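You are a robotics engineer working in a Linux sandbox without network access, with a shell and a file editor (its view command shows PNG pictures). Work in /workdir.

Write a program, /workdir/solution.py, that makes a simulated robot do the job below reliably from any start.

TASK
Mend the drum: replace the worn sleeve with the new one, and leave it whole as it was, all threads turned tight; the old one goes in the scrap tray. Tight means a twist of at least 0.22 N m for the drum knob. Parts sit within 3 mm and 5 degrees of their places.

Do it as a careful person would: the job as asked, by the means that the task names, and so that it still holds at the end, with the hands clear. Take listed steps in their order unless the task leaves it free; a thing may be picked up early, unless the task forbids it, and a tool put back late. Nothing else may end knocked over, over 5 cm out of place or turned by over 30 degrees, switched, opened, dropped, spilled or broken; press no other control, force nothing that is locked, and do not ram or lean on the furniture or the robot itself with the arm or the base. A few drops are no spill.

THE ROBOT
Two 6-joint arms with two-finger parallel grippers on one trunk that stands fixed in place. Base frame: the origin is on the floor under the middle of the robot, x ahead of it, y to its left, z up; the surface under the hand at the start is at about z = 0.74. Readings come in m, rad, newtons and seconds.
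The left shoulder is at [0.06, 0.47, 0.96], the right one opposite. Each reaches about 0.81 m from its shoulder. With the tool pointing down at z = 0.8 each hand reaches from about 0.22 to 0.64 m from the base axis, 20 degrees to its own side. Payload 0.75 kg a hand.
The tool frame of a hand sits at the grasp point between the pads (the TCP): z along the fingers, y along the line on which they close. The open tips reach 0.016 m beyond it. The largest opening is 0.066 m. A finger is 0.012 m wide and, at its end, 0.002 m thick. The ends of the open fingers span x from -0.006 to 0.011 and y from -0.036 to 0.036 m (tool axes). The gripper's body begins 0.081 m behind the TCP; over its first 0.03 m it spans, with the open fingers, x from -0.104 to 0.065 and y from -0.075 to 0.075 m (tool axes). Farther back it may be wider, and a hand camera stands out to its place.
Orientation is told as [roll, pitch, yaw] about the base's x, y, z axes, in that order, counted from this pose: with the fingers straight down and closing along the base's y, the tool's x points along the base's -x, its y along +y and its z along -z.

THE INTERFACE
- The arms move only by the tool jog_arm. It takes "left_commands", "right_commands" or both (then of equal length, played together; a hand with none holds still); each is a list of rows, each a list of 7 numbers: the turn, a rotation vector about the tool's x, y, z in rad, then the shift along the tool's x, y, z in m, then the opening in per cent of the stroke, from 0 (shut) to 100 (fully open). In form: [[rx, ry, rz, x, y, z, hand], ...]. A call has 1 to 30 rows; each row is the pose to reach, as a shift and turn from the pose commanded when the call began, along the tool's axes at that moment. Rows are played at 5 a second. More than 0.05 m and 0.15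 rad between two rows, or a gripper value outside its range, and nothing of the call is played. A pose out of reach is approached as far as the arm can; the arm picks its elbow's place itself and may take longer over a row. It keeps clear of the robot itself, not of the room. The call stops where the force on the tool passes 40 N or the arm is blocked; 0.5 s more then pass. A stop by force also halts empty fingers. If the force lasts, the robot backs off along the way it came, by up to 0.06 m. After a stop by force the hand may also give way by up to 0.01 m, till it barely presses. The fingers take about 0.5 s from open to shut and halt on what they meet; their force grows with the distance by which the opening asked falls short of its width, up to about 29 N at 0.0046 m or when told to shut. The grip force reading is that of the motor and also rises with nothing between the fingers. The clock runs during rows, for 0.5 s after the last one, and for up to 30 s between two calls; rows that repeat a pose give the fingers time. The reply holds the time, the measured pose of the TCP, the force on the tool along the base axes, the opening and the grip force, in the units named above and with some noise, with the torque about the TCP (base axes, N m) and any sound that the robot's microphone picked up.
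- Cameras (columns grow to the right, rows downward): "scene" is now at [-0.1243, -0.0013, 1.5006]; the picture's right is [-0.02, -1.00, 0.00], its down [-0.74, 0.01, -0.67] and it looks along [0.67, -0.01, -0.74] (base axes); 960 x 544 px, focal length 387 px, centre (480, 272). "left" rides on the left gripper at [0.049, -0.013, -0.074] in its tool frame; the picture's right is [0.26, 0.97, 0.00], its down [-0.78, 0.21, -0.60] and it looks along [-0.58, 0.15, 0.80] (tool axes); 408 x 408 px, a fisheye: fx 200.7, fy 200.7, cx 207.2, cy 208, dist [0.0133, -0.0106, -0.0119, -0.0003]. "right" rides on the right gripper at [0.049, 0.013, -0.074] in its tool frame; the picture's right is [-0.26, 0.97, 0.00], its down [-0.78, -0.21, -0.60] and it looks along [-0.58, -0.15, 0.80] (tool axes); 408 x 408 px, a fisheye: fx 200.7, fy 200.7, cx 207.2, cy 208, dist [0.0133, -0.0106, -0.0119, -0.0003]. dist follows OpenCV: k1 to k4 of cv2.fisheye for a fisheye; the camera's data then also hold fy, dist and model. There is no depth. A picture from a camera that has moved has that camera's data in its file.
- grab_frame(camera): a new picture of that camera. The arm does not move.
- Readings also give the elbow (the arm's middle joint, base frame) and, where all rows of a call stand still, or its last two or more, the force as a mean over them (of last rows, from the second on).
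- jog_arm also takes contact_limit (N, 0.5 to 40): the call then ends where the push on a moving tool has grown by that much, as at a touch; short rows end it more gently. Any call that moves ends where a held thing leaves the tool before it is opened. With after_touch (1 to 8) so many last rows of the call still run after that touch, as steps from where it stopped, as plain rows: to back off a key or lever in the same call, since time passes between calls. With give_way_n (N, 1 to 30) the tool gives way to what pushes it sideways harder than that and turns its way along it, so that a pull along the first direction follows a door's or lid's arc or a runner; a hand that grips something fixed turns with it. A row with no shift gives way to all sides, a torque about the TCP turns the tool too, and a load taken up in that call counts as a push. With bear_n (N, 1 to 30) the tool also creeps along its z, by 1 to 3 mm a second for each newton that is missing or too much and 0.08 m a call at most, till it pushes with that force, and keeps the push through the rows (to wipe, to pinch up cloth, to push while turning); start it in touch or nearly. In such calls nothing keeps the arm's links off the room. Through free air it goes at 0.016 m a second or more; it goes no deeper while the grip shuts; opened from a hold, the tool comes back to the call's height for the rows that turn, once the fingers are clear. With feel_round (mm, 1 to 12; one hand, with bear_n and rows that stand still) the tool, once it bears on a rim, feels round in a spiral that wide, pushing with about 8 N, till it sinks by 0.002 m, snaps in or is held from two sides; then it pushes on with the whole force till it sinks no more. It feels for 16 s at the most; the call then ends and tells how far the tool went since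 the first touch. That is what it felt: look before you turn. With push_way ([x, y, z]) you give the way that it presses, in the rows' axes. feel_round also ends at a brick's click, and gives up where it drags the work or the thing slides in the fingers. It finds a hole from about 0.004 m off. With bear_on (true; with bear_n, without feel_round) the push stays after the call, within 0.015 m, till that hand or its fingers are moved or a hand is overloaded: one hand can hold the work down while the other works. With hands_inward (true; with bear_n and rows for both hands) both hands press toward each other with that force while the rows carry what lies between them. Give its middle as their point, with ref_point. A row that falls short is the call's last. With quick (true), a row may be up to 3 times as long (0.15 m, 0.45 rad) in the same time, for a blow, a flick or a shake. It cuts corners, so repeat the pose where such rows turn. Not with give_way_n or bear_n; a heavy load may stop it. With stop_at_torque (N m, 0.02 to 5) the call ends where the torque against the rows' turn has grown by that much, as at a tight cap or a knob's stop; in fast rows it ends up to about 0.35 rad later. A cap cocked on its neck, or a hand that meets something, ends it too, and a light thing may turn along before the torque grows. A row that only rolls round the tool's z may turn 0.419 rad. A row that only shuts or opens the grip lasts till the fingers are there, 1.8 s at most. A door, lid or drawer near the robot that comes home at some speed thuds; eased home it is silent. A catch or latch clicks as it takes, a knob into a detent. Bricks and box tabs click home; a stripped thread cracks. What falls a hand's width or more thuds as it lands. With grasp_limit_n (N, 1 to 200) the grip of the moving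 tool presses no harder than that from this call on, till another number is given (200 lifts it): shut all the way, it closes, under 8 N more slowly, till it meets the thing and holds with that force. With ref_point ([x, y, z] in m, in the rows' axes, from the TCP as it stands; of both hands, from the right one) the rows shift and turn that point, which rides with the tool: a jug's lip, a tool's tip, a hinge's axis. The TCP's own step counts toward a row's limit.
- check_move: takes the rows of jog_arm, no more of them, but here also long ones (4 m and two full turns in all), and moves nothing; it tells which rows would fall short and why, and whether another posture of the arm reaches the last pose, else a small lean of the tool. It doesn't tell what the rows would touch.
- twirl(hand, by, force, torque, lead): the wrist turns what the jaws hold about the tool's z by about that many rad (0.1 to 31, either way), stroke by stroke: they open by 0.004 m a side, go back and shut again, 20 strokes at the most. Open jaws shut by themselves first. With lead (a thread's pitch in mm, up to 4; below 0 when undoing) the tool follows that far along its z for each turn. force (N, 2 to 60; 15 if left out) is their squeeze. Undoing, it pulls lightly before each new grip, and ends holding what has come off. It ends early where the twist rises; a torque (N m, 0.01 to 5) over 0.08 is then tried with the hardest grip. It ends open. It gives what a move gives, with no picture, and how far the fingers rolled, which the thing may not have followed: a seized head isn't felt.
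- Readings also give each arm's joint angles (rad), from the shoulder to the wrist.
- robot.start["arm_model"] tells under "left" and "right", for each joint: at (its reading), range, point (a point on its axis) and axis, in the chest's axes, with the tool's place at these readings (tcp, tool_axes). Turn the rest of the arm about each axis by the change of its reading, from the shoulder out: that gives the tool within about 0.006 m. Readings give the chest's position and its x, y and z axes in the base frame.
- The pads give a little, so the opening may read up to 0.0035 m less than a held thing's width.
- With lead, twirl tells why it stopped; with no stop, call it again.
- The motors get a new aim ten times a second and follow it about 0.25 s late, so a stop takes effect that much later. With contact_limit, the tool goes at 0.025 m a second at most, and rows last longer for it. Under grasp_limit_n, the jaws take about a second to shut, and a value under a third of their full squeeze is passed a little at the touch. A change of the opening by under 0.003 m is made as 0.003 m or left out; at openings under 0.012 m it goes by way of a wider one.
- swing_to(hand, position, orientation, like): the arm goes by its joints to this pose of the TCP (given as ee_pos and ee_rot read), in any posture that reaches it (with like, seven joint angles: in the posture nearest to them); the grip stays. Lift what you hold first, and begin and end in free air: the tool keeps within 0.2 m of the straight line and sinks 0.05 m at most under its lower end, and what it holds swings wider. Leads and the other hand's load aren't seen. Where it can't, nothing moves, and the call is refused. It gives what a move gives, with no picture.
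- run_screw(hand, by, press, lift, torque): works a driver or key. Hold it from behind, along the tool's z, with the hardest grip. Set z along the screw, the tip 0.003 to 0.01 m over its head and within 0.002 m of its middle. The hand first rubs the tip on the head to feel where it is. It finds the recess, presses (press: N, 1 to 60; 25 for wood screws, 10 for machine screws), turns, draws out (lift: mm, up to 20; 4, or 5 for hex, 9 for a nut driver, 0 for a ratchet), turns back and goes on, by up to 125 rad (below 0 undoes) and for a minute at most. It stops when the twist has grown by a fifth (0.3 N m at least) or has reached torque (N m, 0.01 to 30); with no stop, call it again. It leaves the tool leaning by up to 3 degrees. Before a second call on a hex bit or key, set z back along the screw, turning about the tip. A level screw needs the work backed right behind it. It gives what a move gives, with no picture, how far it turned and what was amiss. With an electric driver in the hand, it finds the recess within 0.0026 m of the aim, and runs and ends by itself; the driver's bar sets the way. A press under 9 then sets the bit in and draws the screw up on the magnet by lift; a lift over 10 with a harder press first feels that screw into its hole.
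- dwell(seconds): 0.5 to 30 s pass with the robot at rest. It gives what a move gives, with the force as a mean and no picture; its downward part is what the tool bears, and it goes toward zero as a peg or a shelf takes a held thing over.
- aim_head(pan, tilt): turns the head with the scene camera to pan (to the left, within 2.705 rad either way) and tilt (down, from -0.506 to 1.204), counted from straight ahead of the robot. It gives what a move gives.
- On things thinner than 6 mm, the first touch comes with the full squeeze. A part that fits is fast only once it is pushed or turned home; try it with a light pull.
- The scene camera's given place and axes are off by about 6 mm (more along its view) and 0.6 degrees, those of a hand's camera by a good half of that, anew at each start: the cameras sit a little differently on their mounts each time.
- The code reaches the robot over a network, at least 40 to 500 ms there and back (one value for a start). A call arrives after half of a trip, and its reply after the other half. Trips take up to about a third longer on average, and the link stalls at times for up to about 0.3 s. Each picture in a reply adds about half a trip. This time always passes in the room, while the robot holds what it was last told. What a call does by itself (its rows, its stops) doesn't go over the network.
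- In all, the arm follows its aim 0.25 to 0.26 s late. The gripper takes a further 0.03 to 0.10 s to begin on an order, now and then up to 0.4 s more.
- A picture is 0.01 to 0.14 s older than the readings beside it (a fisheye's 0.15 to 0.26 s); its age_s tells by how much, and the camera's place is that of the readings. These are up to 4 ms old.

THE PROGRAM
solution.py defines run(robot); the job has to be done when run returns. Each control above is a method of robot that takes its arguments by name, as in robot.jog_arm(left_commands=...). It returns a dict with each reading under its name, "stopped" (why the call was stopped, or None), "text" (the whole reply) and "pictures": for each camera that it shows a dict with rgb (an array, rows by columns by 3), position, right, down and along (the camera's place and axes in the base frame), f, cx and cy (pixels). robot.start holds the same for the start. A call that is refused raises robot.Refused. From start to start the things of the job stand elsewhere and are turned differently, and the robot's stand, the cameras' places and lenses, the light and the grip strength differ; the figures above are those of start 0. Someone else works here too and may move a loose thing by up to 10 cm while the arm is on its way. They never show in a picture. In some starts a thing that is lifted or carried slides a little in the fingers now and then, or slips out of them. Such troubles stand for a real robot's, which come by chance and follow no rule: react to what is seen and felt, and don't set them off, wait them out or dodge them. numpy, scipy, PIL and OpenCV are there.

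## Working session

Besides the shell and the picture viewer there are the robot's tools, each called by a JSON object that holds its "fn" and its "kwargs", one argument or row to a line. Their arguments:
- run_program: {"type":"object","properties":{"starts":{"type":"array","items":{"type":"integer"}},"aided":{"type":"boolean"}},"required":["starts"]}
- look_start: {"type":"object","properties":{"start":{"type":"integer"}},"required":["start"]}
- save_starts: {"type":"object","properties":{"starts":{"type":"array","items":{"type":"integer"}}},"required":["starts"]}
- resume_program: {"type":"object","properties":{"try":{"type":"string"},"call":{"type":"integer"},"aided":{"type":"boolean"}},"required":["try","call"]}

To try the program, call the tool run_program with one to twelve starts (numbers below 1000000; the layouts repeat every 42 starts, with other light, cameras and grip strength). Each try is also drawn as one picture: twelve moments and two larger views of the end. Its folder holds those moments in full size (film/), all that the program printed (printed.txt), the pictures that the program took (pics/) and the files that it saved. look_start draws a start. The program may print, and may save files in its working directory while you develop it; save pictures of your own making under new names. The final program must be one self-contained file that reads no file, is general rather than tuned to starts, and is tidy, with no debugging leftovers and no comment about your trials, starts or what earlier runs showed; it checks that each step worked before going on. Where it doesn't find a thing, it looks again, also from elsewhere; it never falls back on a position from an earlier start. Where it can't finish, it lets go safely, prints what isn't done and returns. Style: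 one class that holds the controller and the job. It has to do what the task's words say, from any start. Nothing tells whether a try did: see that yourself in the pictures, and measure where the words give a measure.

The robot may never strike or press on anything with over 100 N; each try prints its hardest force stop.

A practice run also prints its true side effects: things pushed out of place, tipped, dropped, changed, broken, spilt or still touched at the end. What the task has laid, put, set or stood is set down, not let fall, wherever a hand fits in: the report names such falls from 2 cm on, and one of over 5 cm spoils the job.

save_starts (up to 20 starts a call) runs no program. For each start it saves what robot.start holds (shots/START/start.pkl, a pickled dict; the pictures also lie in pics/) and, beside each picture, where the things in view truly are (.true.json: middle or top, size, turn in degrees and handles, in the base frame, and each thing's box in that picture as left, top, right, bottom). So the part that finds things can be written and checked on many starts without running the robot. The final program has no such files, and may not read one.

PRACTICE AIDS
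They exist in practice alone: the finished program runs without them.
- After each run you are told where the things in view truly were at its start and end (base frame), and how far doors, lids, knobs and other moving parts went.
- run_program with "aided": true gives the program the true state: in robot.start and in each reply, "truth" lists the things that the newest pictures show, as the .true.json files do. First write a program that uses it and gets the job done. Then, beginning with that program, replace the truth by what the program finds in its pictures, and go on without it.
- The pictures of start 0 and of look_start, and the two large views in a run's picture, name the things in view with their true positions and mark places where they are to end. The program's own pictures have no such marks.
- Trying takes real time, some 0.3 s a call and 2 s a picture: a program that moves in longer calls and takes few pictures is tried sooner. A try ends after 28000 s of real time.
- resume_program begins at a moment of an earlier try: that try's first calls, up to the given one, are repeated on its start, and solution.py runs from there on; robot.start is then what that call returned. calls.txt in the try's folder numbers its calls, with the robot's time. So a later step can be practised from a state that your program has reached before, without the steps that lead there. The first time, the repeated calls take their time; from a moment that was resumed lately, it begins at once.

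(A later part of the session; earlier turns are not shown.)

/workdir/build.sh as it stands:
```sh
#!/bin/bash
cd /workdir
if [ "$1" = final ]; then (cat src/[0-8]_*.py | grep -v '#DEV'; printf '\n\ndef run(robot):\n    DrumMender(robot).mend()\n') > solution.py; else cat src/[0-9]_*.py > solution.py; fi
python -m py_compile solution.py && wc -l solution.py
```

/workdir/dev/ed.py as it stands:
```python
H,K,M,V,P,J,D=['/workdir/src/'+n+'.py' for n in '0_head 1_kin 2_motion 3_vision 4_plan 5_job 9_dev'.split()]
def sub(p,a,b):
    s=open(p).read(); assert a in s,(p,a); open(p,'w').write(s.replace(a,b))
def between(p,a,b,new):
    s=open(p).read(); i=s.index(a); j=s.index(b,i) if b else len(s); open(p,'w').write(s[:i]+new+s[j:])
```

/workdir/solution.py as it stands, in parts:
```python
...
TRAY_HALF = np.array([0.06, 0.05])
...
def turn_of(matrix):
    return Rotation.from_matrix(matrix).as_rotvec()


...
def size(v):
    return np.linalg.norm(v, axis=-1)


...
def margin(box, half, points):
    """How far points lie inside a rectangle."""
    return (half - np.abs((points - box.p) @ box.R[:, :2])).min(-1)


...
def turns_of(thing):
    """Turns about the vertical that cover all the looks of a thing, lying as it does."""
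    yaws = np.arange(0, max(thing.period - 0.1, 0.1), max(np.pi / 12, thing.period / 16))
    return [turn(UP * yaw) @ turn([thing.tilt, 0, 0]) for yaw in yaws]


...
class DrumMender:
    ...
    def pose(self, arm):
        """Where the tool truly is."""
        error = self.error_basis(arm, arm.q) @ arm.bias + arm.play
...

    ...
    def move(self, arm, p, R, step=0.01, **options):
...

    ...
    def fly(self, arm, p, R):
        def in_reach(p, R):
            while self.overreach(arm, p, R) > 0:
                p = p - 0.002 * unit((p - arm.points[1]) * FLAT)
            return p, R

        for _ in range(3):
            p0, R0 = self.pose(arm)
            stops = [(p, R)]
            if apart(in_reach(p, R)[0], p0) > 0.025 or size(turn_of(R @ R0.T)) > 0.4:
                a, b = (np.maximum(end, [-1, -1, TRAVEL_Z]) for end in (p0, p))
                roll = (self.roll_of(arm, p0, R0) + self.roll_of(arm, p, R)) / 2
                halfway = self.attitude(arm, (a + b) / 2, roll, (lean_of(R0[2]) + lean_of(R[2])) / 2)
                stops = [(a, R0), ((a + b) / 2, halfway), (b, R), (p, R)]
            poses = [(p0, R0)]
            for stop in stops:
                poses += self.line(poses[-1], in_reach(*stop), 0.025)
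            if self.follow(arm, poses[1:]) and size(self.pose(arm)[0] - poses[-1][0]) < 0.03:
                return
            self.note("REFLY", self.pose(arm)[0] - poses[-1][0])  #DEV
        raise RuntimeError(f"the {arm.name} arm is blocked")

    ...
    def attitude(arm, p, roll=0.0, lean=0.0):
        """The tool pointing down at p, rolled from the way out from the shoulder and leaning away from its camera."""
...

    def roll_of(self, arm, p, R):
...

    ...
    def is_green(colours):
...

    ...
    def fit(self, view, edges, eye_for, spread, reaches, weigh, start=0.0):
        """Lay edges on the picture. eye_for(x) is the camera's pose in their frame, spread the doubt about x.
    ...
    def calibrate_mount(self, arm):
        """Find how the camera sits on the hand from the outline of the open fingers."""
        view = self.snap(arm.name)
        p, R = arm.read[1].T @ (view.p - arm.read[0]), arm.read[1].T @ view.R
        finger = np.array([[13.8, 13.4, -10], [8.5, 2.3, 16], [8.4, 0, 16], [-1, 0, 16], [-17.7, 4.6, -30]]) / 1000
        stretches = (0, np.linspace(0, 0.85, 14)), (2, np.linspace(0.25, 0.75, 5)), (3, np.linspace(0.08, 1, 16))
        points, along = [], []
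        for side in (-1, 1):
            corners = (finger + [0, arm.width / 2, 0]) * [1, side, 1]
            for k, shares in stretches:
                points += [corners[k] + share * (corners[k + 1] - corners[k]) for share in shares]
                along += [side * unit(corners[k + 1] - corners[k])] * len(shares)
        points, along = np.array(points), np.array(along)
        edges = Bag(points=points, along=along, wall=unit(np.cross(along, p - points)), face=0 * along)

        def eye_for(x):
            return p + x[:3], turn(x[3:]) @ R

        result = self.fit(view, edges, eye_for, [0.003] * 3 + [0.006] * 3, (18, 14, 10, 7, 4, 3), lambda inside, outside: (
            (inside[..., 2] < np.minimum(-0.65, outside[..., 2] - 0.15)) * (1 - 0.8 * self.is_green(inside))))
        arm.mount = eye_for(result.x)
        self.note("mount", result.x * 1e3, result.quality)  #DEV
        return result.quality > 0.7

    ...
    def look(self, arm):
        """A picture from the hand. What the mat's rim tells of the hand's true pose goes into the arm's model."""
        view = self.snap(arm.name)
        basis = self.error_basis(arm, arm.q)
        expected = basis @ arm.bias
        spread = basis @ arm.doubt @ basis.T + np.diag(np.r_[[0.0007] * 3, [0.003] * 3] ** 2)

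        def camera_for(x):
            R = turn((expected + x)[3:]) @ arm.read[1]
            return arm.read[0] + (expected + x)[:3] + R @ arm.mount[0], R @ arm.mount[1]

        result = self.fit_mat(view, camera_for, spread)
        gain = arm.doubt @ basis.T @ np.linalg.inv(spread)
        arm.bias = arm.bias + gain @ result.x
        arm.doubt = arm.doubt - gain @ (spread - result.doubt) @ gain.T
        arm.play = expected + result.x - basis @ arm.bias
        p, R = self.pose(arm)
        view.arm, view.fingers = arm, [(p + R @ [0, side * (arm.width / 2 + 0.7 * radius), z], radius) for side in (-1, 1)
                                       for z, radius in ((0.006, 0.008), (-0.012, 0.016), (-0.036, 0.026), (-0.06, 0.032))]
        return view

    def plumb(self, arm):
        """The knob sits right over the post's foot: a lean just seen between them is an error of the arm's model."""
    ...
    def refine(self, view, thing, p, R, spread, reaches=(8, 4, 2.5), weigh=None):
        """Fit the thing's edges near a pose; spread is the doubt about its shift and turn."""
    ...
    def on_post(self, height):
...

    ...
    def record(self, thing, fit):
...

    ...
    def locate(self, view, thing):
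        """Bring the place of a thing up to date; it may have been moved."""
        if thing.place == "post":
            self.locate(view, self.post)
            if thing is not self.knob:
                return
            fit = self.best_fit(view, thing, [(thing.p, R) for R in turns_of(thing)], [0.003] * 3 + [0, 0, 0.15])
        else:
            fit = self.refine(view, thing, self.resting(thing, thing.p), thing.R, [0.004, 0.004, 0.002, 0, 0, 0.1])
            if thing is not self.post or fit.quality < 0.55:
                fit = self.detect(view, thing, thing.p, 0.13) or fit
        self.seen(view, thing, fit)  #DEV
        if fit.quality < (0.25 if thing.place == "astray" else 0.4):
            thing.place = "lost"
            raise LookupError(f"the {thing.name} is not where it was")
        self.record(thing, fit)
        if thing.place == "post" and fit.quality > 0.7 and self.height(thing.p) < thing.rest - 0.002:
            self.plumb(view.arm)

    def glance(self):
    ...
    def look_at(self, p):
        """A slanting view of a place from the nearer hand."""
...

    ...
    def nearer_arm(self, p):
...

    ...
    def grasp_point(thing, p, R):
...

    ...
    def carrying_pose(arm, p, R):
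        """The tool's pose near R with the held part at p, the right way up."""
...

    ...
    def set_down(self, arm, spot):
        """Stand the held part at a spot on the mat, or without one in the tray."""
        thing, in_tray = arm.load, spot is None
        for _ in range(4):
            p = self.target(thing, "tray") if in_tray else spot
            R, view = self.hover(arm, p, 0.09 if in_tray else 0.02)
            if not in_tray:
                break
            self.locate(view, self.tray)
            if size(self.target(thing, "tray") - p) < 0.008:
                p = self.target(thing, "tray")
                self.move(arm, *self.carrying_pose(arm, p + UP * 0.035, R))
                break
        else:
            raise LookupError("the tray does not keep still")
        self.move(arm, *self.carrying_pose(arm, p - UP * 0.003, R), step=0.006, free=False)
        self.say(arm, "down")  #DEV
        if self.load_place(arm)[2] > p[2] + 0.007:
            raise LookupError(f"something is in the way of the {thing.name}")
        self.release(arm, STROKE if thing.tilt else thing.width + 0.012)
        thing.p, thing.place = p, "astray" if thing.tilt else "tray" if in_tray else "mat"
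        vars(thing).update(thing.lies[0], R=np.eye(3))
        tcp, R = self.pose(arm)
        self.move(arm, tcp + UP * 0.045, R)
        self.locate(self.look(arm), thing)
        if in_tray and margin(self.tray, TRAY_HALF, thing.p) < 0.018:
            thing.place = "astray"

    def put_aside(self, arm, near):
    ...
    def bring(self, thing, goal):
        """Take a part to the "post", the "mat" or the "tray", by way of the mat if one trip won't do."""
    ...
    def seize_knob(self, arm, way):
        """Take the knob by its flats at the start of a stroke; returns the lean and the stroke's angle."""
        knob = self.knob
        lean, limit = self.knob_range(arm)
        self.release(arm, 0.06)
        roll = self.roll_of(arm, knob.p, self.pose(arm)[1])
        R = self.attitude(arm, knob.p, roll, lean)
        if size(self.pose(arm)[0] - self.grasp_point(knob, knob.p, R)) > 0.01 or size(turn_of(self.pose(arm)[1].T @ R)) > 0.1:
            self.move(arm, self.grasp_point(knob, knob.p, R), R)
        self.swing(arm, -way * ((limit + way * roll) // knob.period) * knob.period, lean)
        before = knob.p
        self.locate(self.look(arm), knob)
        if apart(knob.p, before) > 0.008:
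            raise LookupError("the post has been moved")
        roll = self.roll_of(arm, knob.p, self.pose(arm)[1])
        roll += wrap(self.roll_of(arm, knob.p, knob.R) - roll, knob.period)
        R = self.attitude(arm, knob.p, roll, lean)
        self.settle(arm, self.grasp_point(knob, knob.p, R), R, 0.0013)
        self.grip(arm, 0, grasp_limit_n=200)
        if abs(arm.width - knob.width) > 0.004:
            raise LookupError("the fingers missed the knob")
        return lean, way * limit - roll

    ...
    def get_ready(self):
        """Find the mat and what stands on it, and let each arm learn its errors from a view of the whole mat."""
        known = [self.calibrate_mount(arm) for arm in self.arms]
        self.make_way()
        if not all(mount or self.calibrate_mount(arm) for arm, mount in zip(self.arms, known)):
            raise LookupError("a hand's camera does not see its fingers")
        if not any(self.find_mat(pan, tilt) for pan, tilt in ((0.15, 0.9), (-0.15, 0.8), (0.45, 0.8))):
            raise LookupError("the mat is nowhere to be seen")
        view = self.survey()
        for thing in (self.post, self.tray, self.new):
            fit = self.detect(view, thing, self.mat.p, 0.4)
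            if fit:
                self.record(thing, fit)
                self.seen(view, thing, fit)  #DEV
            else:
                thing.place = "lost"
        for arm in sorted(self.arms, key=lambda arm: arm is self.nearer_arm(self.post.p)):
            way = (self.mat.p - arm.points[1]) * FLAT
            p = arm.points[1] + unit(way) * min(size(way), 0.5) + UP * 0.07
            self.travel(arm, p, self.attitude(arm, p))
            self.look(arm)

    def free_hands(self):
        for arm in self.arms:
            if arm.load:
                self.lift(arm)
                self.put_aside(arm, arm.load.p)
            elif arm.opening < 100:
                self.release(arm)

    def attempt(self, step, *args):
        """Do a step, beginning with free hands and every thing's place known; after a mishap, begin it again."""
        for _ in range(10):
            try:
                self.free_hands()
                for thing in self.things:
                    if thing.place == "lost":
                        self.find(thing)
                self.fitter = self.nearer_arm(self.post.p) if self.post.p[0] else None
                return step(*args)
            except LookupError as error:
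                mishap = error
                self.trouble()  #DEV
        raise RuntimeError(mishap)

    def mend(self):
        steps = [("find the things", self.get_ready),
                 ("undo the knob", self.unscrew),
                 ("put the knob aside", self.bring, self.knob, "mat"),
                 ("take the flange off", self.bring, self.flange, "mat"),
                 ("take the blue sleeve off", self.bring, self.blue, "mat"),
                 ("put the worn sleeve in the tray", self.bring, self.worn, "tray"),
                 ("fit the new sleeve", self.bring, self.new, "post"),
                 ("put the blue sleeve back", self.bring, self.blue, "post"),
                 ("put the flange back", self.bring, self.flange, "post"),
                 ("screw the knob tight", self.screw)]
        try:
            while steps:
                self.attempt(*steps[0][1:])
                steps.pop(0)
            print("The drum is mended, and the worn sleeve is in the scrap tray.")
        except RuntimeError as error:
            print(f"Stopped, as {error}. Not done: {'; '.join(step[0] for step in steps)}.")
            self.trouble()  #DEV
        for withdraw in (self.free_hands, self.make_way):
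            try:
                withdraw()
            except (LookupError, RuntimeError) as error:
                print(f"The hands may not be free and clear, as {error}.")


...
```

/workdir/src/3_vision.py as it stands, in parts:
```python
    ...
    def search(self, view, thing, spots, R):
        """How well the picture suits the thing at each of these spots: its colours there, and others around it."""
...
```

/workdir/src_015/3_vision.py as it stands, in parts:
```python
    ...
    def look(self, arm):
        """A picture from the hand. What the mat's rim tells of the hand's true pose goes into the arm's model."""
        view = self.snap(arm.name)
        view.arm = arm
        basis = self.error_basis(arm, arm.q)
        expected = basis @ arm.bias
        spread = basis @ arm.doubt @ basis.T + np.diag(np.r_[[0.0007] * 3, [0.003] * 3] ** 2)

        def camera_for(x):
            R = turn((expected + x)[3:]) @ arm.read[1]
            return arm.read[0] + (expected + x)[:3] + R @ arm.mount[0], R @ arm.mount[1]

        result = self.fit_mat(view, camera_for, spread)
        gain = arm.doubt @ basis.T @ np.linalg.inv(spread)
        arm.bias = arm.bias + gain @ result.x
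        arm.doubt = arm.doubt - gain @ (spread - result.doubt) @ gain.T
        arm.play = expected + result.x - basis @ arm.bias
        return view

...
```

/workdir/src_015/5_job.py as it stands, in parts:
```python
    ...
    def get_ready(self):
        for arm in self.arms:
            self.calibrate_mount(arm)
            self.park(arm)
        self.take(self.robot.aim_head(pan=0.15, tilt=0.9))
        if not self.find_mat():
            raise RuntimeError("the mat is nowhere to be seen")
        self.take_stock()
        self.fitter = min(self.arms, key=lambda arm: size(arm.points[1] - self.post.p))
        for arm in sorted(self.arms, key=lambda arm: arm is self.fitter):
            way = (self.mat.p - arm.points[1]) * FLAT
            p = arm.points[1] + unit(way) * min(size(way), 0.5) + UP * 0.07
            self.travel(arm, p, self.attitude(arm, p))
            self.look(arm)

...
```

View /workdir/v/z.png

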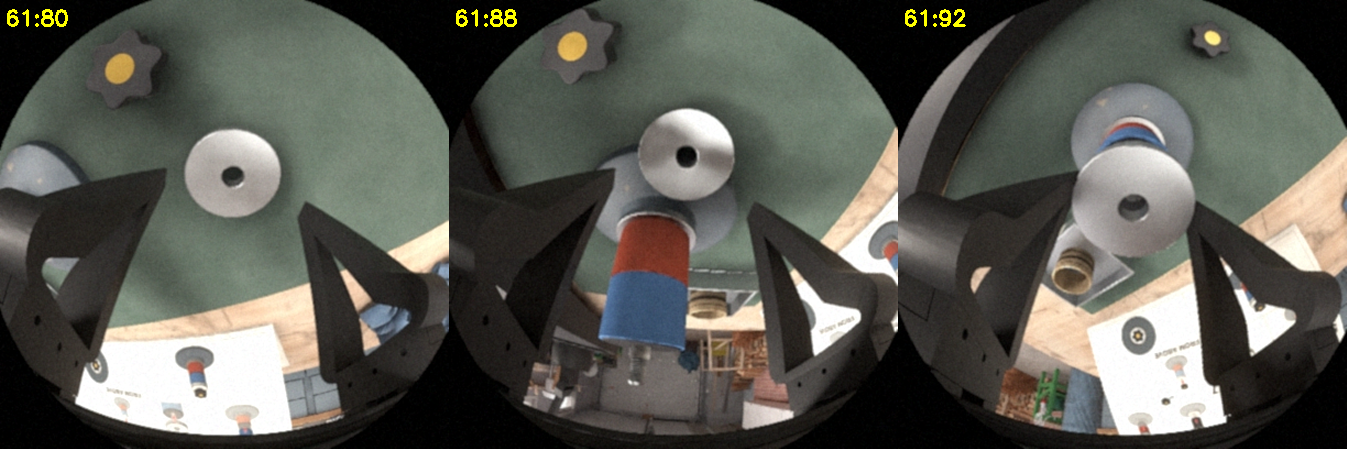

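```bash
cd /workdir && cat > /tmp/e5.py <<'EOF'
exec(open('dev/ed.py').read())
sub(J,'''        for arm in sorted(self.arms, key=lambda arm: arm is self.nearer_arm(self.post.p)):
''','''        self.fitter = min(self.arms, key=lambda arm: size(arm.points[1] - self.post.p))
        for arm in sorted(self.arms, key=lambda arm: arm is self.fitter):
''')
sub(J,"self.fitter = self.nearer_arm(self.post.p) if self.post.p[0] else None","self.fitter = self.nearer_arm(self.post.p)")
sub(J,'''    def free_hands(self):
''','''    def check_tray(self):
        """Look whether the worn sleeve is still in the tray, and put it back if it isn't."""
        view = self.look_at(self.tray.p)
        self.locate(view, self.tray)
        self.locate(view, self.worn)
        self.bring(self.worn, "tray")

    def free_hands(self):
''')
sub(J,'''        if in_tray and margin(self.tray, TRAY_HALF, thing.p) < 0.018:
            thing.place = "astray"
''','')
sub(P,'''        self.record(thing, fit)
        if thing.place == "post" and fit.quality''','''        self.record(thing, fit)
        if thing.place == "tray" and margin(self.tray, TRAY_HALF, thing.p) < 0.018:
            thing.place = "astray"
        if thing.place == "post" and fit.quality''')
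sub(J,'''("screw the knob tight", self.screw)]''','''("screw the knob tight", self.screw),
                 ("check the tray", self.check_tray)]''')
sub(J,'''        except RuntimeError as error:
            print(f"Stopped''','''        except failures as error:
            print(f"Stopped''')
sub(J,'''        try:
            while steps:''','''        failures = (LookupError, RuntimeError, ValueError, self.robot.Refused)
        try:
            while steps:''')
sub(J,"except (LookupError, RuntimeError) as error:","except failures as error:")
EOF
python /tmp/e5.py; ./build.sh final; awk 'length>120 {print FILENAME": "FNR": "length": "$0}' solution.py
```

```text
1289 solution.py
solution.py: 22: 122: TIGHT = 0.47                            # the twist to read, in N m: the 0.22 asked for, the wrist's friction and a margin
solution.py: 31: 124:                 + [[x, y, z] for x, z in ((-0.104, -0.095), (-0.082, -0.09), (-0.06, -0.09), (0.05, -0.07), (0.068, -0.075))
solution.py: 516: 125:         return Bag(x=x, doubt=np.linalg.inv(info), count=good.sum(), quality=good.sum() / max(shown.sum(), 0.3 * len(shown)))
solution.py: 536: 123:         result = self.fit(view, edges, eye_for, [0.003] * 3 + [0.006] * 3, (18, 14, 10, 7, 4, 3), lambda inside, outside: (
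solution.py: 597: 122:         view.arm, view.fingers = arm, [(p + R @ [0, side * (arm.width / 2 + 0.7 * radius), z], radius) for side in (-1, 1)
solution.py: 598: 123:                                        for z, radius in ((0.006, 0.008), (-0.012, 0.016), (-0.036, 0.026), (-0.06, 0.032))]
solution.py: 726: 124:         return max((self.refine(view, thing, p, R, spread, (12, 8, 4, 2.5)) for p, R in poses), key=lambda fit: fit.quality)
solution.py: 768: 124:         poses = [(self.on_post(height), R) for height in np.arange(thing.seat, thing.entry, 0.008) for R in turns_of(thing)]
solution.py: 1041: 122:             self.move(arm, *self.carrying_pose(arm, goal + sweep * across, R), step=0.002 if sweep else 0.005, free=False)
solution.py: 1109: 126:         if size(self.pose(arm)[0] - self.grasp_point(knob, knob.p, R)) > 0.01 or size(turn_of(self.pose(arm)[1].T @ R)) > 0.1:
solution.py: 1168: 121:         """One clockwise stroke, near the seat in short pieces so that the post isn't turned along. False if it binds."""
```

```bash
cd /workdir && cat > /tmp/e6.py <<'EOF'
exec(open('dev/ed.py').read())
sub(H,"# the twist to read, in N m: the 0.22 asked for, the wrist's friction and a margin","# the twist to read, in N m: the 0.22 asked for, friction and a margin")
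sub(H,'''                + [[x, y, z] for x, z in ((-0.104, -0.095), (-0.082, -0.09), (-0.06, -0.09), (0.05, -0.07), (0.068, -0.075))
                   for y in (-0.025, 0.0, 0.025)])
''','''                + [[x, y, z] for y in (-0.025, 0.0, 0.025)
                   for x, z in ((-0.104, -0.095), (-0.082, -0.09), (-0.06, -0.09), (0.05, -0.07), (0.068, -0.075))])
# Balls that cover a finger: the place along the tool's z, and the radius.
FINGER = ((0.006, 0.008), (-0.012, 0.016), (-0.036, 0.026), (-0.06, 0.032))
''')
sub(V,'''        return Bag(x=x, doubt=np.linalg.inv(info), count=good.sum(), quality=good.sum() / max(shown.sum(), 0.3 * len(shown)))
''','''        return Bag(x=x, doubt=np.linalg.inv(info), count=good.sum(),
                   quality=good.sum() / max(shown.sum(), 0.3 * len(shown)))
''')
between(V,'''        result = self.fit(view, edges, eye_for, [0.003] * 3 + [0.006] * 3''','''        arm.mount = eye_for''','''        def is_finger(inside, outside):
            return (inside[..., 2] < np.minimum(-0.65, outside[..., 2] - 0.15)) * (1 - 0.8 * self.is_green(inside))

        result = self.fit(view, edges, eye_for, [0.003] * 3 + [0.006] * 3, (18, 14, 10, 7, 4, 3), is_finger)
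''')
between(V,'''        view.arm, view.fingers = arm,''','''        return view

    def plumb''','''        view.arm = arm
        view.fingers = [(p + R @ [0, side * (arm.width / 2 + 0.7 * radius), z], radius)
                        for side in (-1, 1) for z, radius in FINGER]
''')
sub(P,'''        return max((self.refine(view, thing, p, R, spread, (12, 8, 4, 2.5)) for p, R in poses), key=lambda fit: fit.quality)
''','''        fits = [self.refine(view, thing, p, R, spread, (12, 8, 4, 2.5)) for p, R in poses]
        return max(fits, key=lambda fit: fit.quality)
''')
sub(P,'''        poses = [(self.on_post(height), R) for height in np.arange(thing.seat, thing.entry, 0.008) for R in turns_of(thing)]
''','''        poses = [(self.on_post(z), R) for z in np.arange(thing.seat, thing.entry, 0.008) for R in turns_of(thing)]
''')
sub(J,'''            self.move(arm, *self.carrying_pose(arm, goal + sweep * across, R), step=0.002 if sweep else 0.005, free=False)
''','''            pose = self.carrying_pose(arm, goal + sweep * across, R)
            self.move(arm, *pose, step=0.002 if sweep else 0.005, free=False)
''')
sub(J,'''        roll = self.roll_of(arm, knob.p, self.pose(arm)[1])
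        R = self.attitude(arm, knob.p, roll, lean)
        if size(self.pose(arm)[0] - self.grasp_point(knob, knob.p, R)) > 0.01 or size(turn_of(self.pose(arm)[1].T @ R)) > 0.1:
''','''        p0, R0 = self.pose(arm)
        roll = self.roll_of(arm, knob.p, R0)
        R = self.attitude(arm, knob.p, roll, lean)
        if size(p0 - self.grasp_point(knob, knob.p, R)) > 0.01 or size(turn_of(R0.T @ R)) > 0.1:
''')
sub(J,'''"""One clockwise stroke, near the seat in short pieces so that the post isn't turned along. False if it binds."""''','''"""One clockwise stroke, in short pieces near the seat lest the post be turned along. False if it binds."""''')
EOF
python /tmp/e6.py; ./build.sh final; awk 'length>120 {print FILENAME": "FNR": "length": "$0}' solution.py; ./build.sh; rm -rf runs/02[0-5]_*/pics
```

```text
1298 solution.py
1367 solution.py
```

{"fn": "run_program", "kwargs": {
  "starts": [62,66,70,71,73,81,94,65,67,68],
  "aided": true
}}

```text
start 62: the program ran to its end; ended at 1817 s after 1079 calls; force stops 1, the hardest at 40 N; side effects: none; picture: runs/026_start62/film.png
truly, at the start (base frame, m): drum setting post middle [0.438, 0.014, 0.816], turned -58.0 degrees; wide steel flange middle [0.438, 0.014, 0.779], turned -58.0 degrees; new sleeve middle [0.489, 0.386, 0.769], turned 28.0 degrees; blue fine sleeve middle [0.438, 0.014, 0.839], turned -58.0 degrees; thick alloy flange middle [0.438, 0.014, 0.864], turned -58.0 degrees; drum knob middle [0.438, 0.014, 0.88], turned -58.0 degrees; worn sleeve middle [0.438, 0.014, 0.801], turned -58.0 degrees; scrap tray top [0.488, -0.146, 0.754], turned -90.0 degrees; scrap tray middle [0.488, -0.146, 0.764], turned -90.0 degrees; sanding drum parts board middle [0.426, 0.103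, 0.745], turned -90.0 degrees
truly, at the end (base frame, m): drum setting post middle [0.447, 0.022, 0.816], turned -54.0 degrees; wide steel flange middle [0.448, 0.022, 0.779], turned -53.0 degrees; new sleeve middle [0.448, 0.023, 0.801], turned -33.0 degrees; blue fine sleeve middle [0.448, 0.023, 0.839], turned -54.0 degrees; thick alloy flange middle [0.448, 0.022, 0.864], turned -24.0 degrees; drum knob middle [0.447, 0.022, 0.886], turned 165.0 degrees; worn sleeve middle [0.487, -0.145, 0.773], turned -91.0 degrees; scrap tray top [0.488, -0.146, 0.754], turned -90.0 degrees; scrap tray middle [0.488, -0.146, 0.764], turned -90.0 degrees
TROUBLE 15 LookupError('the mat is nowhere to be seen')
TROUBLE 29 LookupError('the mat is nowhere to be seen')
TROUBLE 52 LookupError('the knob has to be taken another way')
TROUBLE 223 LookupError('the post has been moved')
TROUBLE 645 LookupError('the knob is not where it was')
TROUBLE 706 LookupError('the place for the knob is out of reach')
TROUBLE 741 LookupError('something is in the way of the knob')
TROUBLE 859 LookupError('the knob does not go on')
TROUBLE 992 LookupError('the knob is not where it was')
TROUBLE 1021 LookupError('the knob is not where it was')
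TROUBLE 1037 LookupError('the knob is not where it was')
TROUBLE 1065 LookupError('the knob is not where it was')
Stopped, as the knob is out of reach. Not done: screw the knob tight; check the tray.
TROUBLE 1076 RuntimeError('the knob is out of reach')

start 66: the program ran to its end; ended at 1144 s after 749 calls; force stops 0; side effects: none; picture: runs/026_start66/film.png
truly, at the start (base frame, m): drum setting post middle [0.478, 0.08, 0.816], turned -34.0 degrees; wide steel flange middle [0.478, 0.08, 0.779], turned -34.0 degrees; new sleeve middle [0.573, 0.242, 0.769], turned -31.0 degrees; blue fine sleeve middle [0.478, 0.08, 0.839], turned -34.0 degrees; thick alloy flange middle [0.478, 0.08, 0.864], turned -34.0 degrees; drum knob middle [0.478, 0.08, 0.88], turned -34.0 degrees; worn sleeve middle [0.478, 0.08, 0.801], turned -34.0 degrees; scrap tray top [0.523, -0.142, 0.754], turned -91.0 degrees; sanding drum parts board middle [0.468, 0.109, 0.745], turned -91.0 degrees; scrap tray middle [0.523, -0.142, 0.764], turned -91.0 degrees
truly, at the end (base frame, m): drum setting post middle [0.484, 0.075, 0.816], turned -33.0 degrees; wide steel flange middle [0.484, 0.075, 0.779], turned -32.0 degrees; new sleeve middle [0.485, 0.075, 0.801], turned -54.0 degrees; blue fine sleeve middle [0.484, 0.074, 0.839], turned -32.0 degrees; thick alloy flange middle [0.484, 0.075, 0.863], turned -28.0 degrees; drum knob middle [0.484, 0.075, 0.88], turned 178.0 degrees; worn sleeve middle [0.523, -0.141, 0.773], turned 154.0 degrees; scrap tray top [0.523, -0.143, 0.754], turned -91.0 degrees
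TROUBLE 245 LookupError('the flange slipped out of the fingers')
The drum is mended, and the worn sleeve is in the scrap tray.

start 70: the program ran to its end; ended at 1239 s after 771 calls; force stops 0; side effects: none; picture: runs/026_start70/film.png
truly, at the start (base frame, m): drum setting post middle [0.446, 0.02, 0.816], turned -121.0 degrees; wide steel flange middle [0.446, 0.02, 0.779], turned -121.0 degrees; new sleeve middle [0.512, 0.213, 0.769], turned -13.0 degrees; blue fine sleeve middle [0.446, 0.02, 0.839], turned -121.0 degrees; thick alloy flange middle [0.446, 0.02, 0.864], turned -121.0 degrees; drum knob middle [0.446, 0.02, 0.88], turned -121.0 degrees; worn sleeve middle [0.446, 0.02, 0.801], turned -121.0 degrees; scrap tray top [0.486, -0.141, 0.754], turned -89.0 degrees; sanding drum parts board middle [0.421, 0.108, 0.745], turned -89.0 degrees; scrap tray middle [0.486, -0.141, 0.764], turned -89.0 degrees
truly, at the end (base frame, m): drum setting post middle [0.454, 0.014, 0.816], turned -121.0 degrees; wide steel flange middle [0.455, 0.014, 0.779], turned -122.0 degrees; new sleeve middle [0.455, 0.013, 0.801], turned -38.0 degrees; blue fine sleeve middle [0.455, 0.013, 0.839], turned -121.0 degrees; thick alloy flange middle [0.454, 0.014, 0.863], turned -121.0 degrees; drum knob middle [0.454, 0.014, 0.88], turned 17.0 degrees; worn sleeve middle [0.486, -0.141, 0.773], turned -156.0 degrees; scrap tray top [0.486, -0.141, 0.754], turned -89.0 degrees
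The drum is mended, and the worn sleeve is in the scrap tray.

start 71: the program ran to its end; ended at 1328 s after 820 calls; force stops 0; side effects: none; picture: runs/026_start71/film.png
truly, at the start (base frame, m): drum setting post middle [0.488, 0.086, 0.816], turned -45.0 degrees; wide steel flange middle [0.488, 0.086, 0.779], turned -45.0 degrees; new sleeve middle [0.497, 0.251, 0.769], turned -29.0 degrees; blue fine sleeve middle [0.488, 0.086, 0.839], turned -45.0 degrees; thick alloy flange middle [0.488, 0.086, 0.864], turned -45.0 degrees; drum knob middle [0.488, 0.086, 0.88], turned -45.0 degrees; worn sleeve middle [0.488, 0.086, 0.801], turned -45.0 degrees; scrap tray top [0.545, -0.19, 0.754], turned -94.0 degrees; sanding drum parts board middle [0.503, 0.064, 0.745], turned -94.0 degrees; scrap tray middle [0.545, -0.19, 0.764], turned -94.0 degrees
truly, at the end (base frame, m): drum setting post middle [0.494, 0.082, 0.816], turned -50.0 degrees; wide steel flange middle [0.494, 0.083, 0.779], turned -50.0 degrees; new sleeve middle [0.494, 0.083, 0.801], turned -52.0 degrees; blue fine sleeve middle [0.494, 0.082, 0.839], turned -51.0 degrees; thick alloy flange middle [0.494, 0.083, 0.863], turned -53.0 degrees; drum knob middle [0.494, 0.082, 0.88], turned 161.0 degrees; worn sleeve middle [0.545, -0.19, 0.773], turned -169.0 degrees; scrap tray top [0.545, -0.19, 0.754], turned -94.0 degrees
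TROUBLE 462 LookupError('the flange slipped out of the fingers')
The drum is mended, and the worn sleeve is in the scrap tray.

start 73: the program ran to its end; ended at 1411 s after 844 calls; force stops 0; side effects: none; picture: runs/026_start73/film.png
truly, at the start (base frame, m): drum setting post middle [0.549, 0.166, 0.816], turned -135.0 degrees; wide steel flange middle [0.549, 0.166, 0.779], turned -135.0 degrees; new sleeve middle [0.417, 0.332, 0.769], turned -126.0 degrees; blue fine sleeve middle [0.549, 0.166, 0.839], turned -135.0 degrees; thick alloy flange middle [0.549, 0.166, 0.864], turned -135.0 degrees; drum knob middle [0.549, 0.166, 0.88], turned -135.0 degrees; worn sleeve middle [0.549, 0.166, 0.801], turned -135.0 degrees; scrap tray top [0.529, -0.148, 0.754], turned -90.0 degrees; scrap tray middle [0.529, -0.148, 0.764], turned -90.0 degrees; sanding drum parts board middle [0.47, 0.102, 0.745], turned -90.0 degrees
truly, at the end (base frame, m): drum setting post middle [0.559, 0.163, 0.816], turned -138.0 degrees; wide steel flange middle [0.559, 0.163, 0.779], turned -141.0 degrees; new sleeve middle [0.559, 0.163, 0.801], turned -143.0 degrees; blue fine sleeve middle [0.559, 0.163, 0.839], turned -141.0 degrees; thick alloy flange middle [0.559, 0.163, 0.863], turned -141.0 degrees; drum knob middle [0.559, 0.163, 0.88], turned 108.0 degrees; worn sleeve middle [0.529, -0.149, 0.773], turned -179.0 degrees; scrap tray top [0.53, -0.149, 0.754], turned -90.0 degrees
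The drum is mended, and the worn sleeve is in the scrap tray.

start 81: the program ran to its end; ended at 710 s after 546 calls; force stops 0; side effects: none; picture: runs/026_start81/film.png
truly, at the start (base frame, m): drum setting post middle [0.457, -0.066, 0.816], turned -111.0 degrees; wide steel flange middle [0.457, -0.066, 0.779], turned -111.0 degrees; new sleeve middle [0.526, 0.264, 0.769], turned -118.0 degrees; blue fine sleeve middle [0.457, -0.066, 0.839], turned -111.0 degrees; thick alloy flange middle [0.457, -0.066, 0.864], turned -111.0 degrees; drum knob middle [0.457, -0.066, 0.88], turned -111.0 degrees; worn sleeve middle [0.457, -0.066, 0.801], turned -111.0 degrees; scrap tray top [0.502, -0.23, 0.754], turned -91.0 degrees; sanding drum parts board middle [0.447, 0.021, 0.745], turned -91.0 degrees; scrap tray middle [0.502, -0.23, 0.764], turned -91.0 degrees
truly, at the end (base frame, m): drum setting post middle [0.459, -0.064, 0.816], turned -111.0 degrees; wide steel flange middle [0.459, -0.064, 0.779], turned -112.0 degrees; rubber drum core middle [0.459, -0.064, 0.82], turned -113.0 degrees; new sleeve middle [0.459, -0.064, 0.801], turned -173.0 degrees; blue fine sleeve middle [0.459, -0.065, 0.839], turned -114.0 degrees; thick alloy flange middle [0.459, -0.064, 0.863], turned -116.0 degrees; drum knob middle [0.459, -0.064, 0.88], turned -37.0 degrees; worn sleeve middle [0.503, -0.228, 0.773], turned -129.0 degrees; scrap tray top [0.503, -0.23, 0.754], turned -91.0 degrees; scrap tray middle [0.503, -0.23, 0.764], turned -91.0 degrees
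TROUBLE 441 LookupError('the hand did not get to its place')
The drum is mended, and the worn sleeve is in the scrap tray.

start 94: the program ran to its end; ended at 1325 s after 739 calls; force stops 0; side effects: none; picture: runs/026_start94/film.png
truly, at the start (base frame, m): drum setting post middle [0.499, 0.081, 0.816], turned -67.0 degrees; wide steel flange middle [0.499, 0.081, 0.779], turned -67.0 degrees; new sleeve middle [0.458, 0.265, 0.769], turned -44.0 degrees; blue fine sleeve middle [0.499, 0.081, 0.839], turned -67.0 degrees; thick alloy flange middle [0.499, 0.081, 0.864], turned -67.0 degrees; drum knob middle [0.499, 0.081, 0.88], turned -67.0 degrees; worn sleeve middle [0.499, 0.081, 0.801], turned -67.0 degrees; scrap tray top [0.466, -0.14, 0.754], turned -92.0 degrees; scrap tray middle [0.466, -0.14, 0.764], turned -92.0 degrees; sanding drum parts board middle [0.413, 0.111, 0.745], turned -92.0 degrees; sanding drum leaflet middle [0.729, 0.024, 0.873], turned -92.0 degrees
truly, at the end (base frame, m): drum setting post middle [0.51, 0.075, 0.816], turned -73.0 degrees; wide steel flange middle [0.51, 0.075, 0.779], turned -69.0 degrees; new sleeve middle [0.51, 0.075, 0.801], turned -62.0 degrees; blue fine sleeve middle [0.51, 0.075, 0.839], turned -105.0 degrees; thick alloy flange middle [0.51, 0.075, 0.863], turned -62.0 degrees; drum knob middle [0.51, 0.075, 0.88], turned 101.0 degrees; worn sleeve middle [0.465, -0.14, 0.773], turned -98.0 degrees; scrap tray top [0.466, -0.141, 0.754], turned -92.0 degrees
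The drum is mended, and the worn sleeve is in the scrap tray.

start 65: the program ran to its end; ended at 937 s after 660 calls; force stops 0; side effects: none; picture: runs/026_start65/film.png
truly, at the start (base frame, m): drum setting post middle [0.35, 0.005, 0.816], turned -131.0 degrees; wide steel flange middle [0.35, 0.005, 0.779], turned -131.0 degrees; new sleeve middle [0.43, 0.236, 0.769], turned 156.0 degrees; blue fine sleeve middle [0.35, 0.005, 0.839], turned -131.0 degrees; thick alloy flange middle [0.35, 0.005, 0.864], turned -131.0 degrees; drum knob middle [0.35, 0.005, 0.88], turned -131.0 degrees; worn sleeve middle [0.35, 0.005, 0.801], turned -131.0 degrees; scrap tray top [0.41, -0.249, 0.754], turned -92.0 degrees; scrap tray middle [0.41, -0.249, 0.764], turned -92.0 degrees; sanding drum parts board middle [0.36, 0.004, 0.745], turned -92.0 degrees; sanding drum leaflet middle [0.677, -0.093, 0.873], turned -84.0 degrees
truly, at the end (base frame, m): drum setting post middle [0.35, 0.004, 0.816], turned -132.0 degrees; wide steel flange middle [0.35, 0.004, 0.779], turned 14.0 degrees; rubber drum core middle [0.35, 0.004, 0.82], turned 12.0 degrees; new sleeve middle [0.35, 0.004, 0.801], turned -140.0 degrees; blue fine sleeve middle [0.35, 0.005, 0.839], turned -91.0 degrees; thick alloy flange middle [0.351, 0.004, 0.863], turned -36.0 degrees; drum knob middle [0.35, 0.004, 0.88], turned -47.0 degrees; worn sleeve middle [0.41, -0.248, 0.773], turned -158.0 degrees; scrap tray top [0.41, -0.248, 0.754], turned -92.0 degrees; scrap tray middle [0.41, -0.248, 0.764], turned -92.0 degrees
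TROUBLE 35 LookupError('the fingers missed the knob')
TROUBLE 472 LookupError('the hand did not get to its place')
TROUBLE 577 LookupError('the fingers missed the knob')
The drum is mended, and the worn sleeve is in the scrap tray.

start 67: the program ran to its end; ended at 687 s after 512 calls; force stops 0; side effects: none; picture: runs/026_start67/film.png
truly, at the start (base frame, m): drum setting post middle [0.352, 0.077, 0.816], turned -111.0 degrees; wide steel flange middle [0.352, 0.077, 0.779], turned -111.0 degrees; new sleeve middle [0.422, 0.261, 0.769], turned -99.0 degrees; blue fine sleeve middle [0.352, 0.077, 0.839], turned -111.0 degrees; thick alloy flange middle [0.352, 0.077, 0.864], turned -111.0 degrees; drum knob middle [0.352, 0.077, 0.88], turned -111.0 degrees; worn sleeve middle [0.352, 0.077, 0.801], turned -111.0 degrees; scrap tray top [0.389, -0.102, 0.754], turned -93.0 degrees; scrap tray middle [0.389, -0.102, 0.764], turned -93.0 degrees; sanding drum parts board middle [0.344, 0.151, 0.745], turned -93.0 degrees; sanding drum leaflet middle [0.676, -0.036, 0.873], turned -97.0 degrees
truly, at the end (base frame, m): drum setting post middle [0.355, 0.074, 0.816], turned -112.0 degrees; wide steel flange middle [0.354, 0.074, 0.779], turned -112.0 degrees; new sleeve middle [0.354, 0.074, 0.801], turned -124.0 degrees; blue fine sleeve middle [0.354, 0.074, 0.839], turned -111.0 degrees; thick alloy flange middle [0.355, 0.074, 0.863], turned -112.0 degrees; drum knob middle [0.355, 0.074, 0.88], turned -41.0 degrees; worn sleeve middle [0.388, -0.102, 0.773], turned -128.0 degrees; scrap tray top [0.389, -0.102, 0.754], turned -93.0 degrees; blue work t-shirt middle [0.662, 0.43, 0.784], its own corners (two of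 the hem, then the upper outer ends) [[0.568, 0.422, 0.743], [0.672, 0.448, 0.742], [0.581, 0.301, 0.752], [0.593, 0.489, 0.741]], the middle of its top edge [0.772, 0.398, 0.745], 12% lying open
The drum is mended, and the worn sleeve is in the scrap tray.

start 68: the program ran to its end; ended at 778 s after 524 calls; force stops 0; side effects: none; picture: runs/026_start68/film.png
truly, at the start (base frame, m): drum setting post middle [0.382, 0.078, 0.816], turned -81.0 degrees; wide steel flange middle [0.382, 0.078, 0.779], turned -81.0 degrees; new sleeve middle [0.251, 0.177, 0.769], turned -106.0 degrees; blue fine sleeve middle [0.382, 0.078, 0.839], turned -81.0 degrees; thick alloy flange middle [0.382, 0.078, 0.864], turned -81.0 degrees; drum knob middle [0.382, 0.078, 0.88], turned -81.0 degrees; worn sleeve middle [0.382, 0.078, 0.801], turned -81.0 degrees; scrap tray top [0.369, -0.15, 0.754], turned -93.0 degrees; scrap tray middle [0.369, -0.15, 0.764], turned -93.0 degrees; sanding drum parts board middle [0.323, 0.103, 0.745], turned -93.0 degrees
truly, at the end (base frame, m): drum setting post middle [0.384, 0.076, 0.816], turned -81.0 degrees; wide steel flange middle [0.384, 0.076, 0.779], turned -81.0 degrees; new sleeve middle [0.384, 0.076, 0.801], turned -134.0 degrees; blue fine sleeve middle [0.384, 0.076, 0.839], turned -83.0 degrees; thick alloy flange middle [0.384, 0.076, 0.863], turned -81.0 degrees; drum knob middle [0.384, 0.076, 0.88], turned -158.0 degrees; worn sleeve middle [0.37, -0.149, 0.773], turned -33.0 degrees; scrap tray top [0.369, -0.15, 0.754], turned -93.0 degrees; blue work t-shirt middle [0.662, 0.379, 0.784], its own corners (two of the hem, then the upper outer ends) [[0.568, 0.371, 0.743],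 [0.672, 0.397, 0.742], [0.581, 0.251, 0.752], [0.593, 0.439, 0.741]], the middle of its top edge [0.772, 0.347, 0.745], 12% lying open
The drum is mended, and the worn sleeve is in the scrap tray.
```

```bash
cd /workdir && cat > /tmp/sm.py <<'EOF'
import re,glob,sys
for f in sorted(glob.glob('runs/%s_*/notes.txt'%sys.argv[1])):
    t=open(f).read()
    lag=[float(a)-float(b) for a,b in re.findall(r'screw (\S+) due (\S+)',t)]
    print(f[5:-10],'lag %.1f'%max(lag or [0]),'crack',min(map(float,re.findall(r'crack.*Tz (\S+)',t) or [0])),'pull',re.findall(r'pull (\S+ \S+)',t),'wind',[' '.join('%.0f'%(100*float(x)) for x in w.split()[1:]) for w in re.findall(r'wind \[([^\]]*)',t)],'work',t.count(' work '))
    for l in t.split('\n'):
        if re.search('RESYNC|REFLY|TROUBLE|passed its|left the tool|heard',l): print('    ',l[:170])
EOF
python /tmp/sm.py 026
```

```text
026_start62 lag 2.1 crack -0.28 pull ['8.55 -0.1', '8.86 -0.1', '9.28 -0.3', '10.17 7.5'] wind [] work 73
     15 t22 TROUBLE LookupError('the mat is nowhere to be seen') ['attempt', 'get_ready']
     29 t37 TROUBLE LookupError('the mat is nowhere to be seen') ['attempt', 'get_ready']
     52 t74 TROUBLE LookupError('the knob has to be taken another way') ['attempt', 'unscrew', 'close_in']
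     223 t380 TROUBLE LookupError('the post has been moved') ['attempt', 'unscrew', 'seize_knob']
     253 t434 HEARD ['stopped in row 1 (right hand): the force on the tool passed its limit at 40 N (the readings are from after the stop); the commanded pose is now the measu
     645 t1084 TROUBLE LookupError('the knob is not where it was') ['attempt', 'screw', 'bring', 'pick', 'locate']
     706 t1190 TROUBLE LookupError('the place for the knob is out of reach') ['attempt', 'screw', 'bring', 'put_on', 'hover']
     741 t1244 TROUBLE LookupError('something is in the way of the knob') ['attempt', 'screw', 'bring', 'set_down']
     859 t1420 TROUBLE LookupError('the knob does not go on') ['attempt', 'screw', 'bring', 'put_on']
     992 t1663 TROUBLE LookupError('the knob is not where it was') ['attempt', 'screw', 'seize_knob', 'locate']
     1021 t1716 TROUBLE LookupError('the knob is not where it was') ['attempt', 'screw', 'seize_knob', 'locate']
     1037 t1741 TROUBLE LookupError('the knob is not where it was') ['attempt', 'screw', 'seize_knob', 'locate']
     1065 t1790 TROUBLE LookupError('the knob is not where it was') ['attempt', 'screw', 'seize_knob', 'locate']
     1076 t1808 TROUBLE RuntimeError('the knob is out of reach') ['mend', 'attempt', 'screw', 'seize_knob', 'knob_range']
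026_start65 lag 1.8 crack -0.1 pull ['7.92 6.0'] wind ['11 16 16 27 19 18 17 14 18', '11 22 37 68 80'] work 28
     35 t56 TROUBLE LookupError('the fingers missed the knob') ['attempt', 'unscrew', 'seize_knob']
     472 t685 TROUBLE LookupError('the hand did not get to its place') ['attempt', 'screw', 'seize_knob', 'settle']
     577 t830 TROUBLE LookupError('the fingers missed the knob') ['attempt', 'screw', 'seize_knob']
026_start66 lag 1.3 crack -0.16 pull ['8.55 -0.4', '8.92 7.7'] wind ['14 30 41 60 74'] work 20
     245 t412 HEARD ['stopped in row 6 (left hand): the held thing left the tool; the commanded pose is now the measured one'] [11.6, -10.8, 3.4]
     245 t412 TROUBLE LookupError('the flange slipped out of the fingers') ['attempt', 'bring', 'pick', 'lift', 'move', 'follow', 'send', 'play']
026_start67 lag 1.2 crack -0.08 pull ['8.03 5.3'] wind ['11 35 61 68'] work 8
026_start68 lag 0.9 crack -0.17 pull ['8.43 3.4'] wind ['19 31 45 51 62'] work 12
026_start70 lag 1.8 crack -0.25 pull ['8.03 0.5', '8.48 9.5'] wind ['11 19 14 10 13 14 22 39 38', '10 17 32 65 56'] work 13
026_start71 lag 0.6 crack -0.14 pull ['8.07 0.8', '8.59 4.6'] wind ['27 37 54 72'] work 25
     462 t741 HEARD ['stopped in row 4 (left hand): the held thing left the tool; the commanded pose is now the measured one'] [0.6, 0.9, -0.1]
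     462 t741 TROUBLE LookupError('the flange slipped out of the fingers') ['attempt', 'bring', 'put_on', 'hover', 'travel', 'fly', 'follow', 'send', 'play']
026_start73 lag 1.8 crack -0.17 pull ['8.13 0.3', '8.37 0.5', '9.33 7.7'] wind ['1 3 18 21 19 18 20 16 21', '9 24 16 35 49 16 24 24 22', '8 7 8 15 4 13 14 11 10', '9 35 47 56 70'] work 15
026_start81 lag 2.6 crack -0.14 pull ['7.95 7.4'] wind ['29 50 60'] work 20
     441 t584 TROUBLE LookupError('the hand did not get to its place') ['attempt', 'screw', 'seize_knob', 'settle']
026_start94 lag 1.4 crack -0.18 pull ['8.06 -0.1', '8.75 5.0'] wind ['27 53 68'] work 9
```

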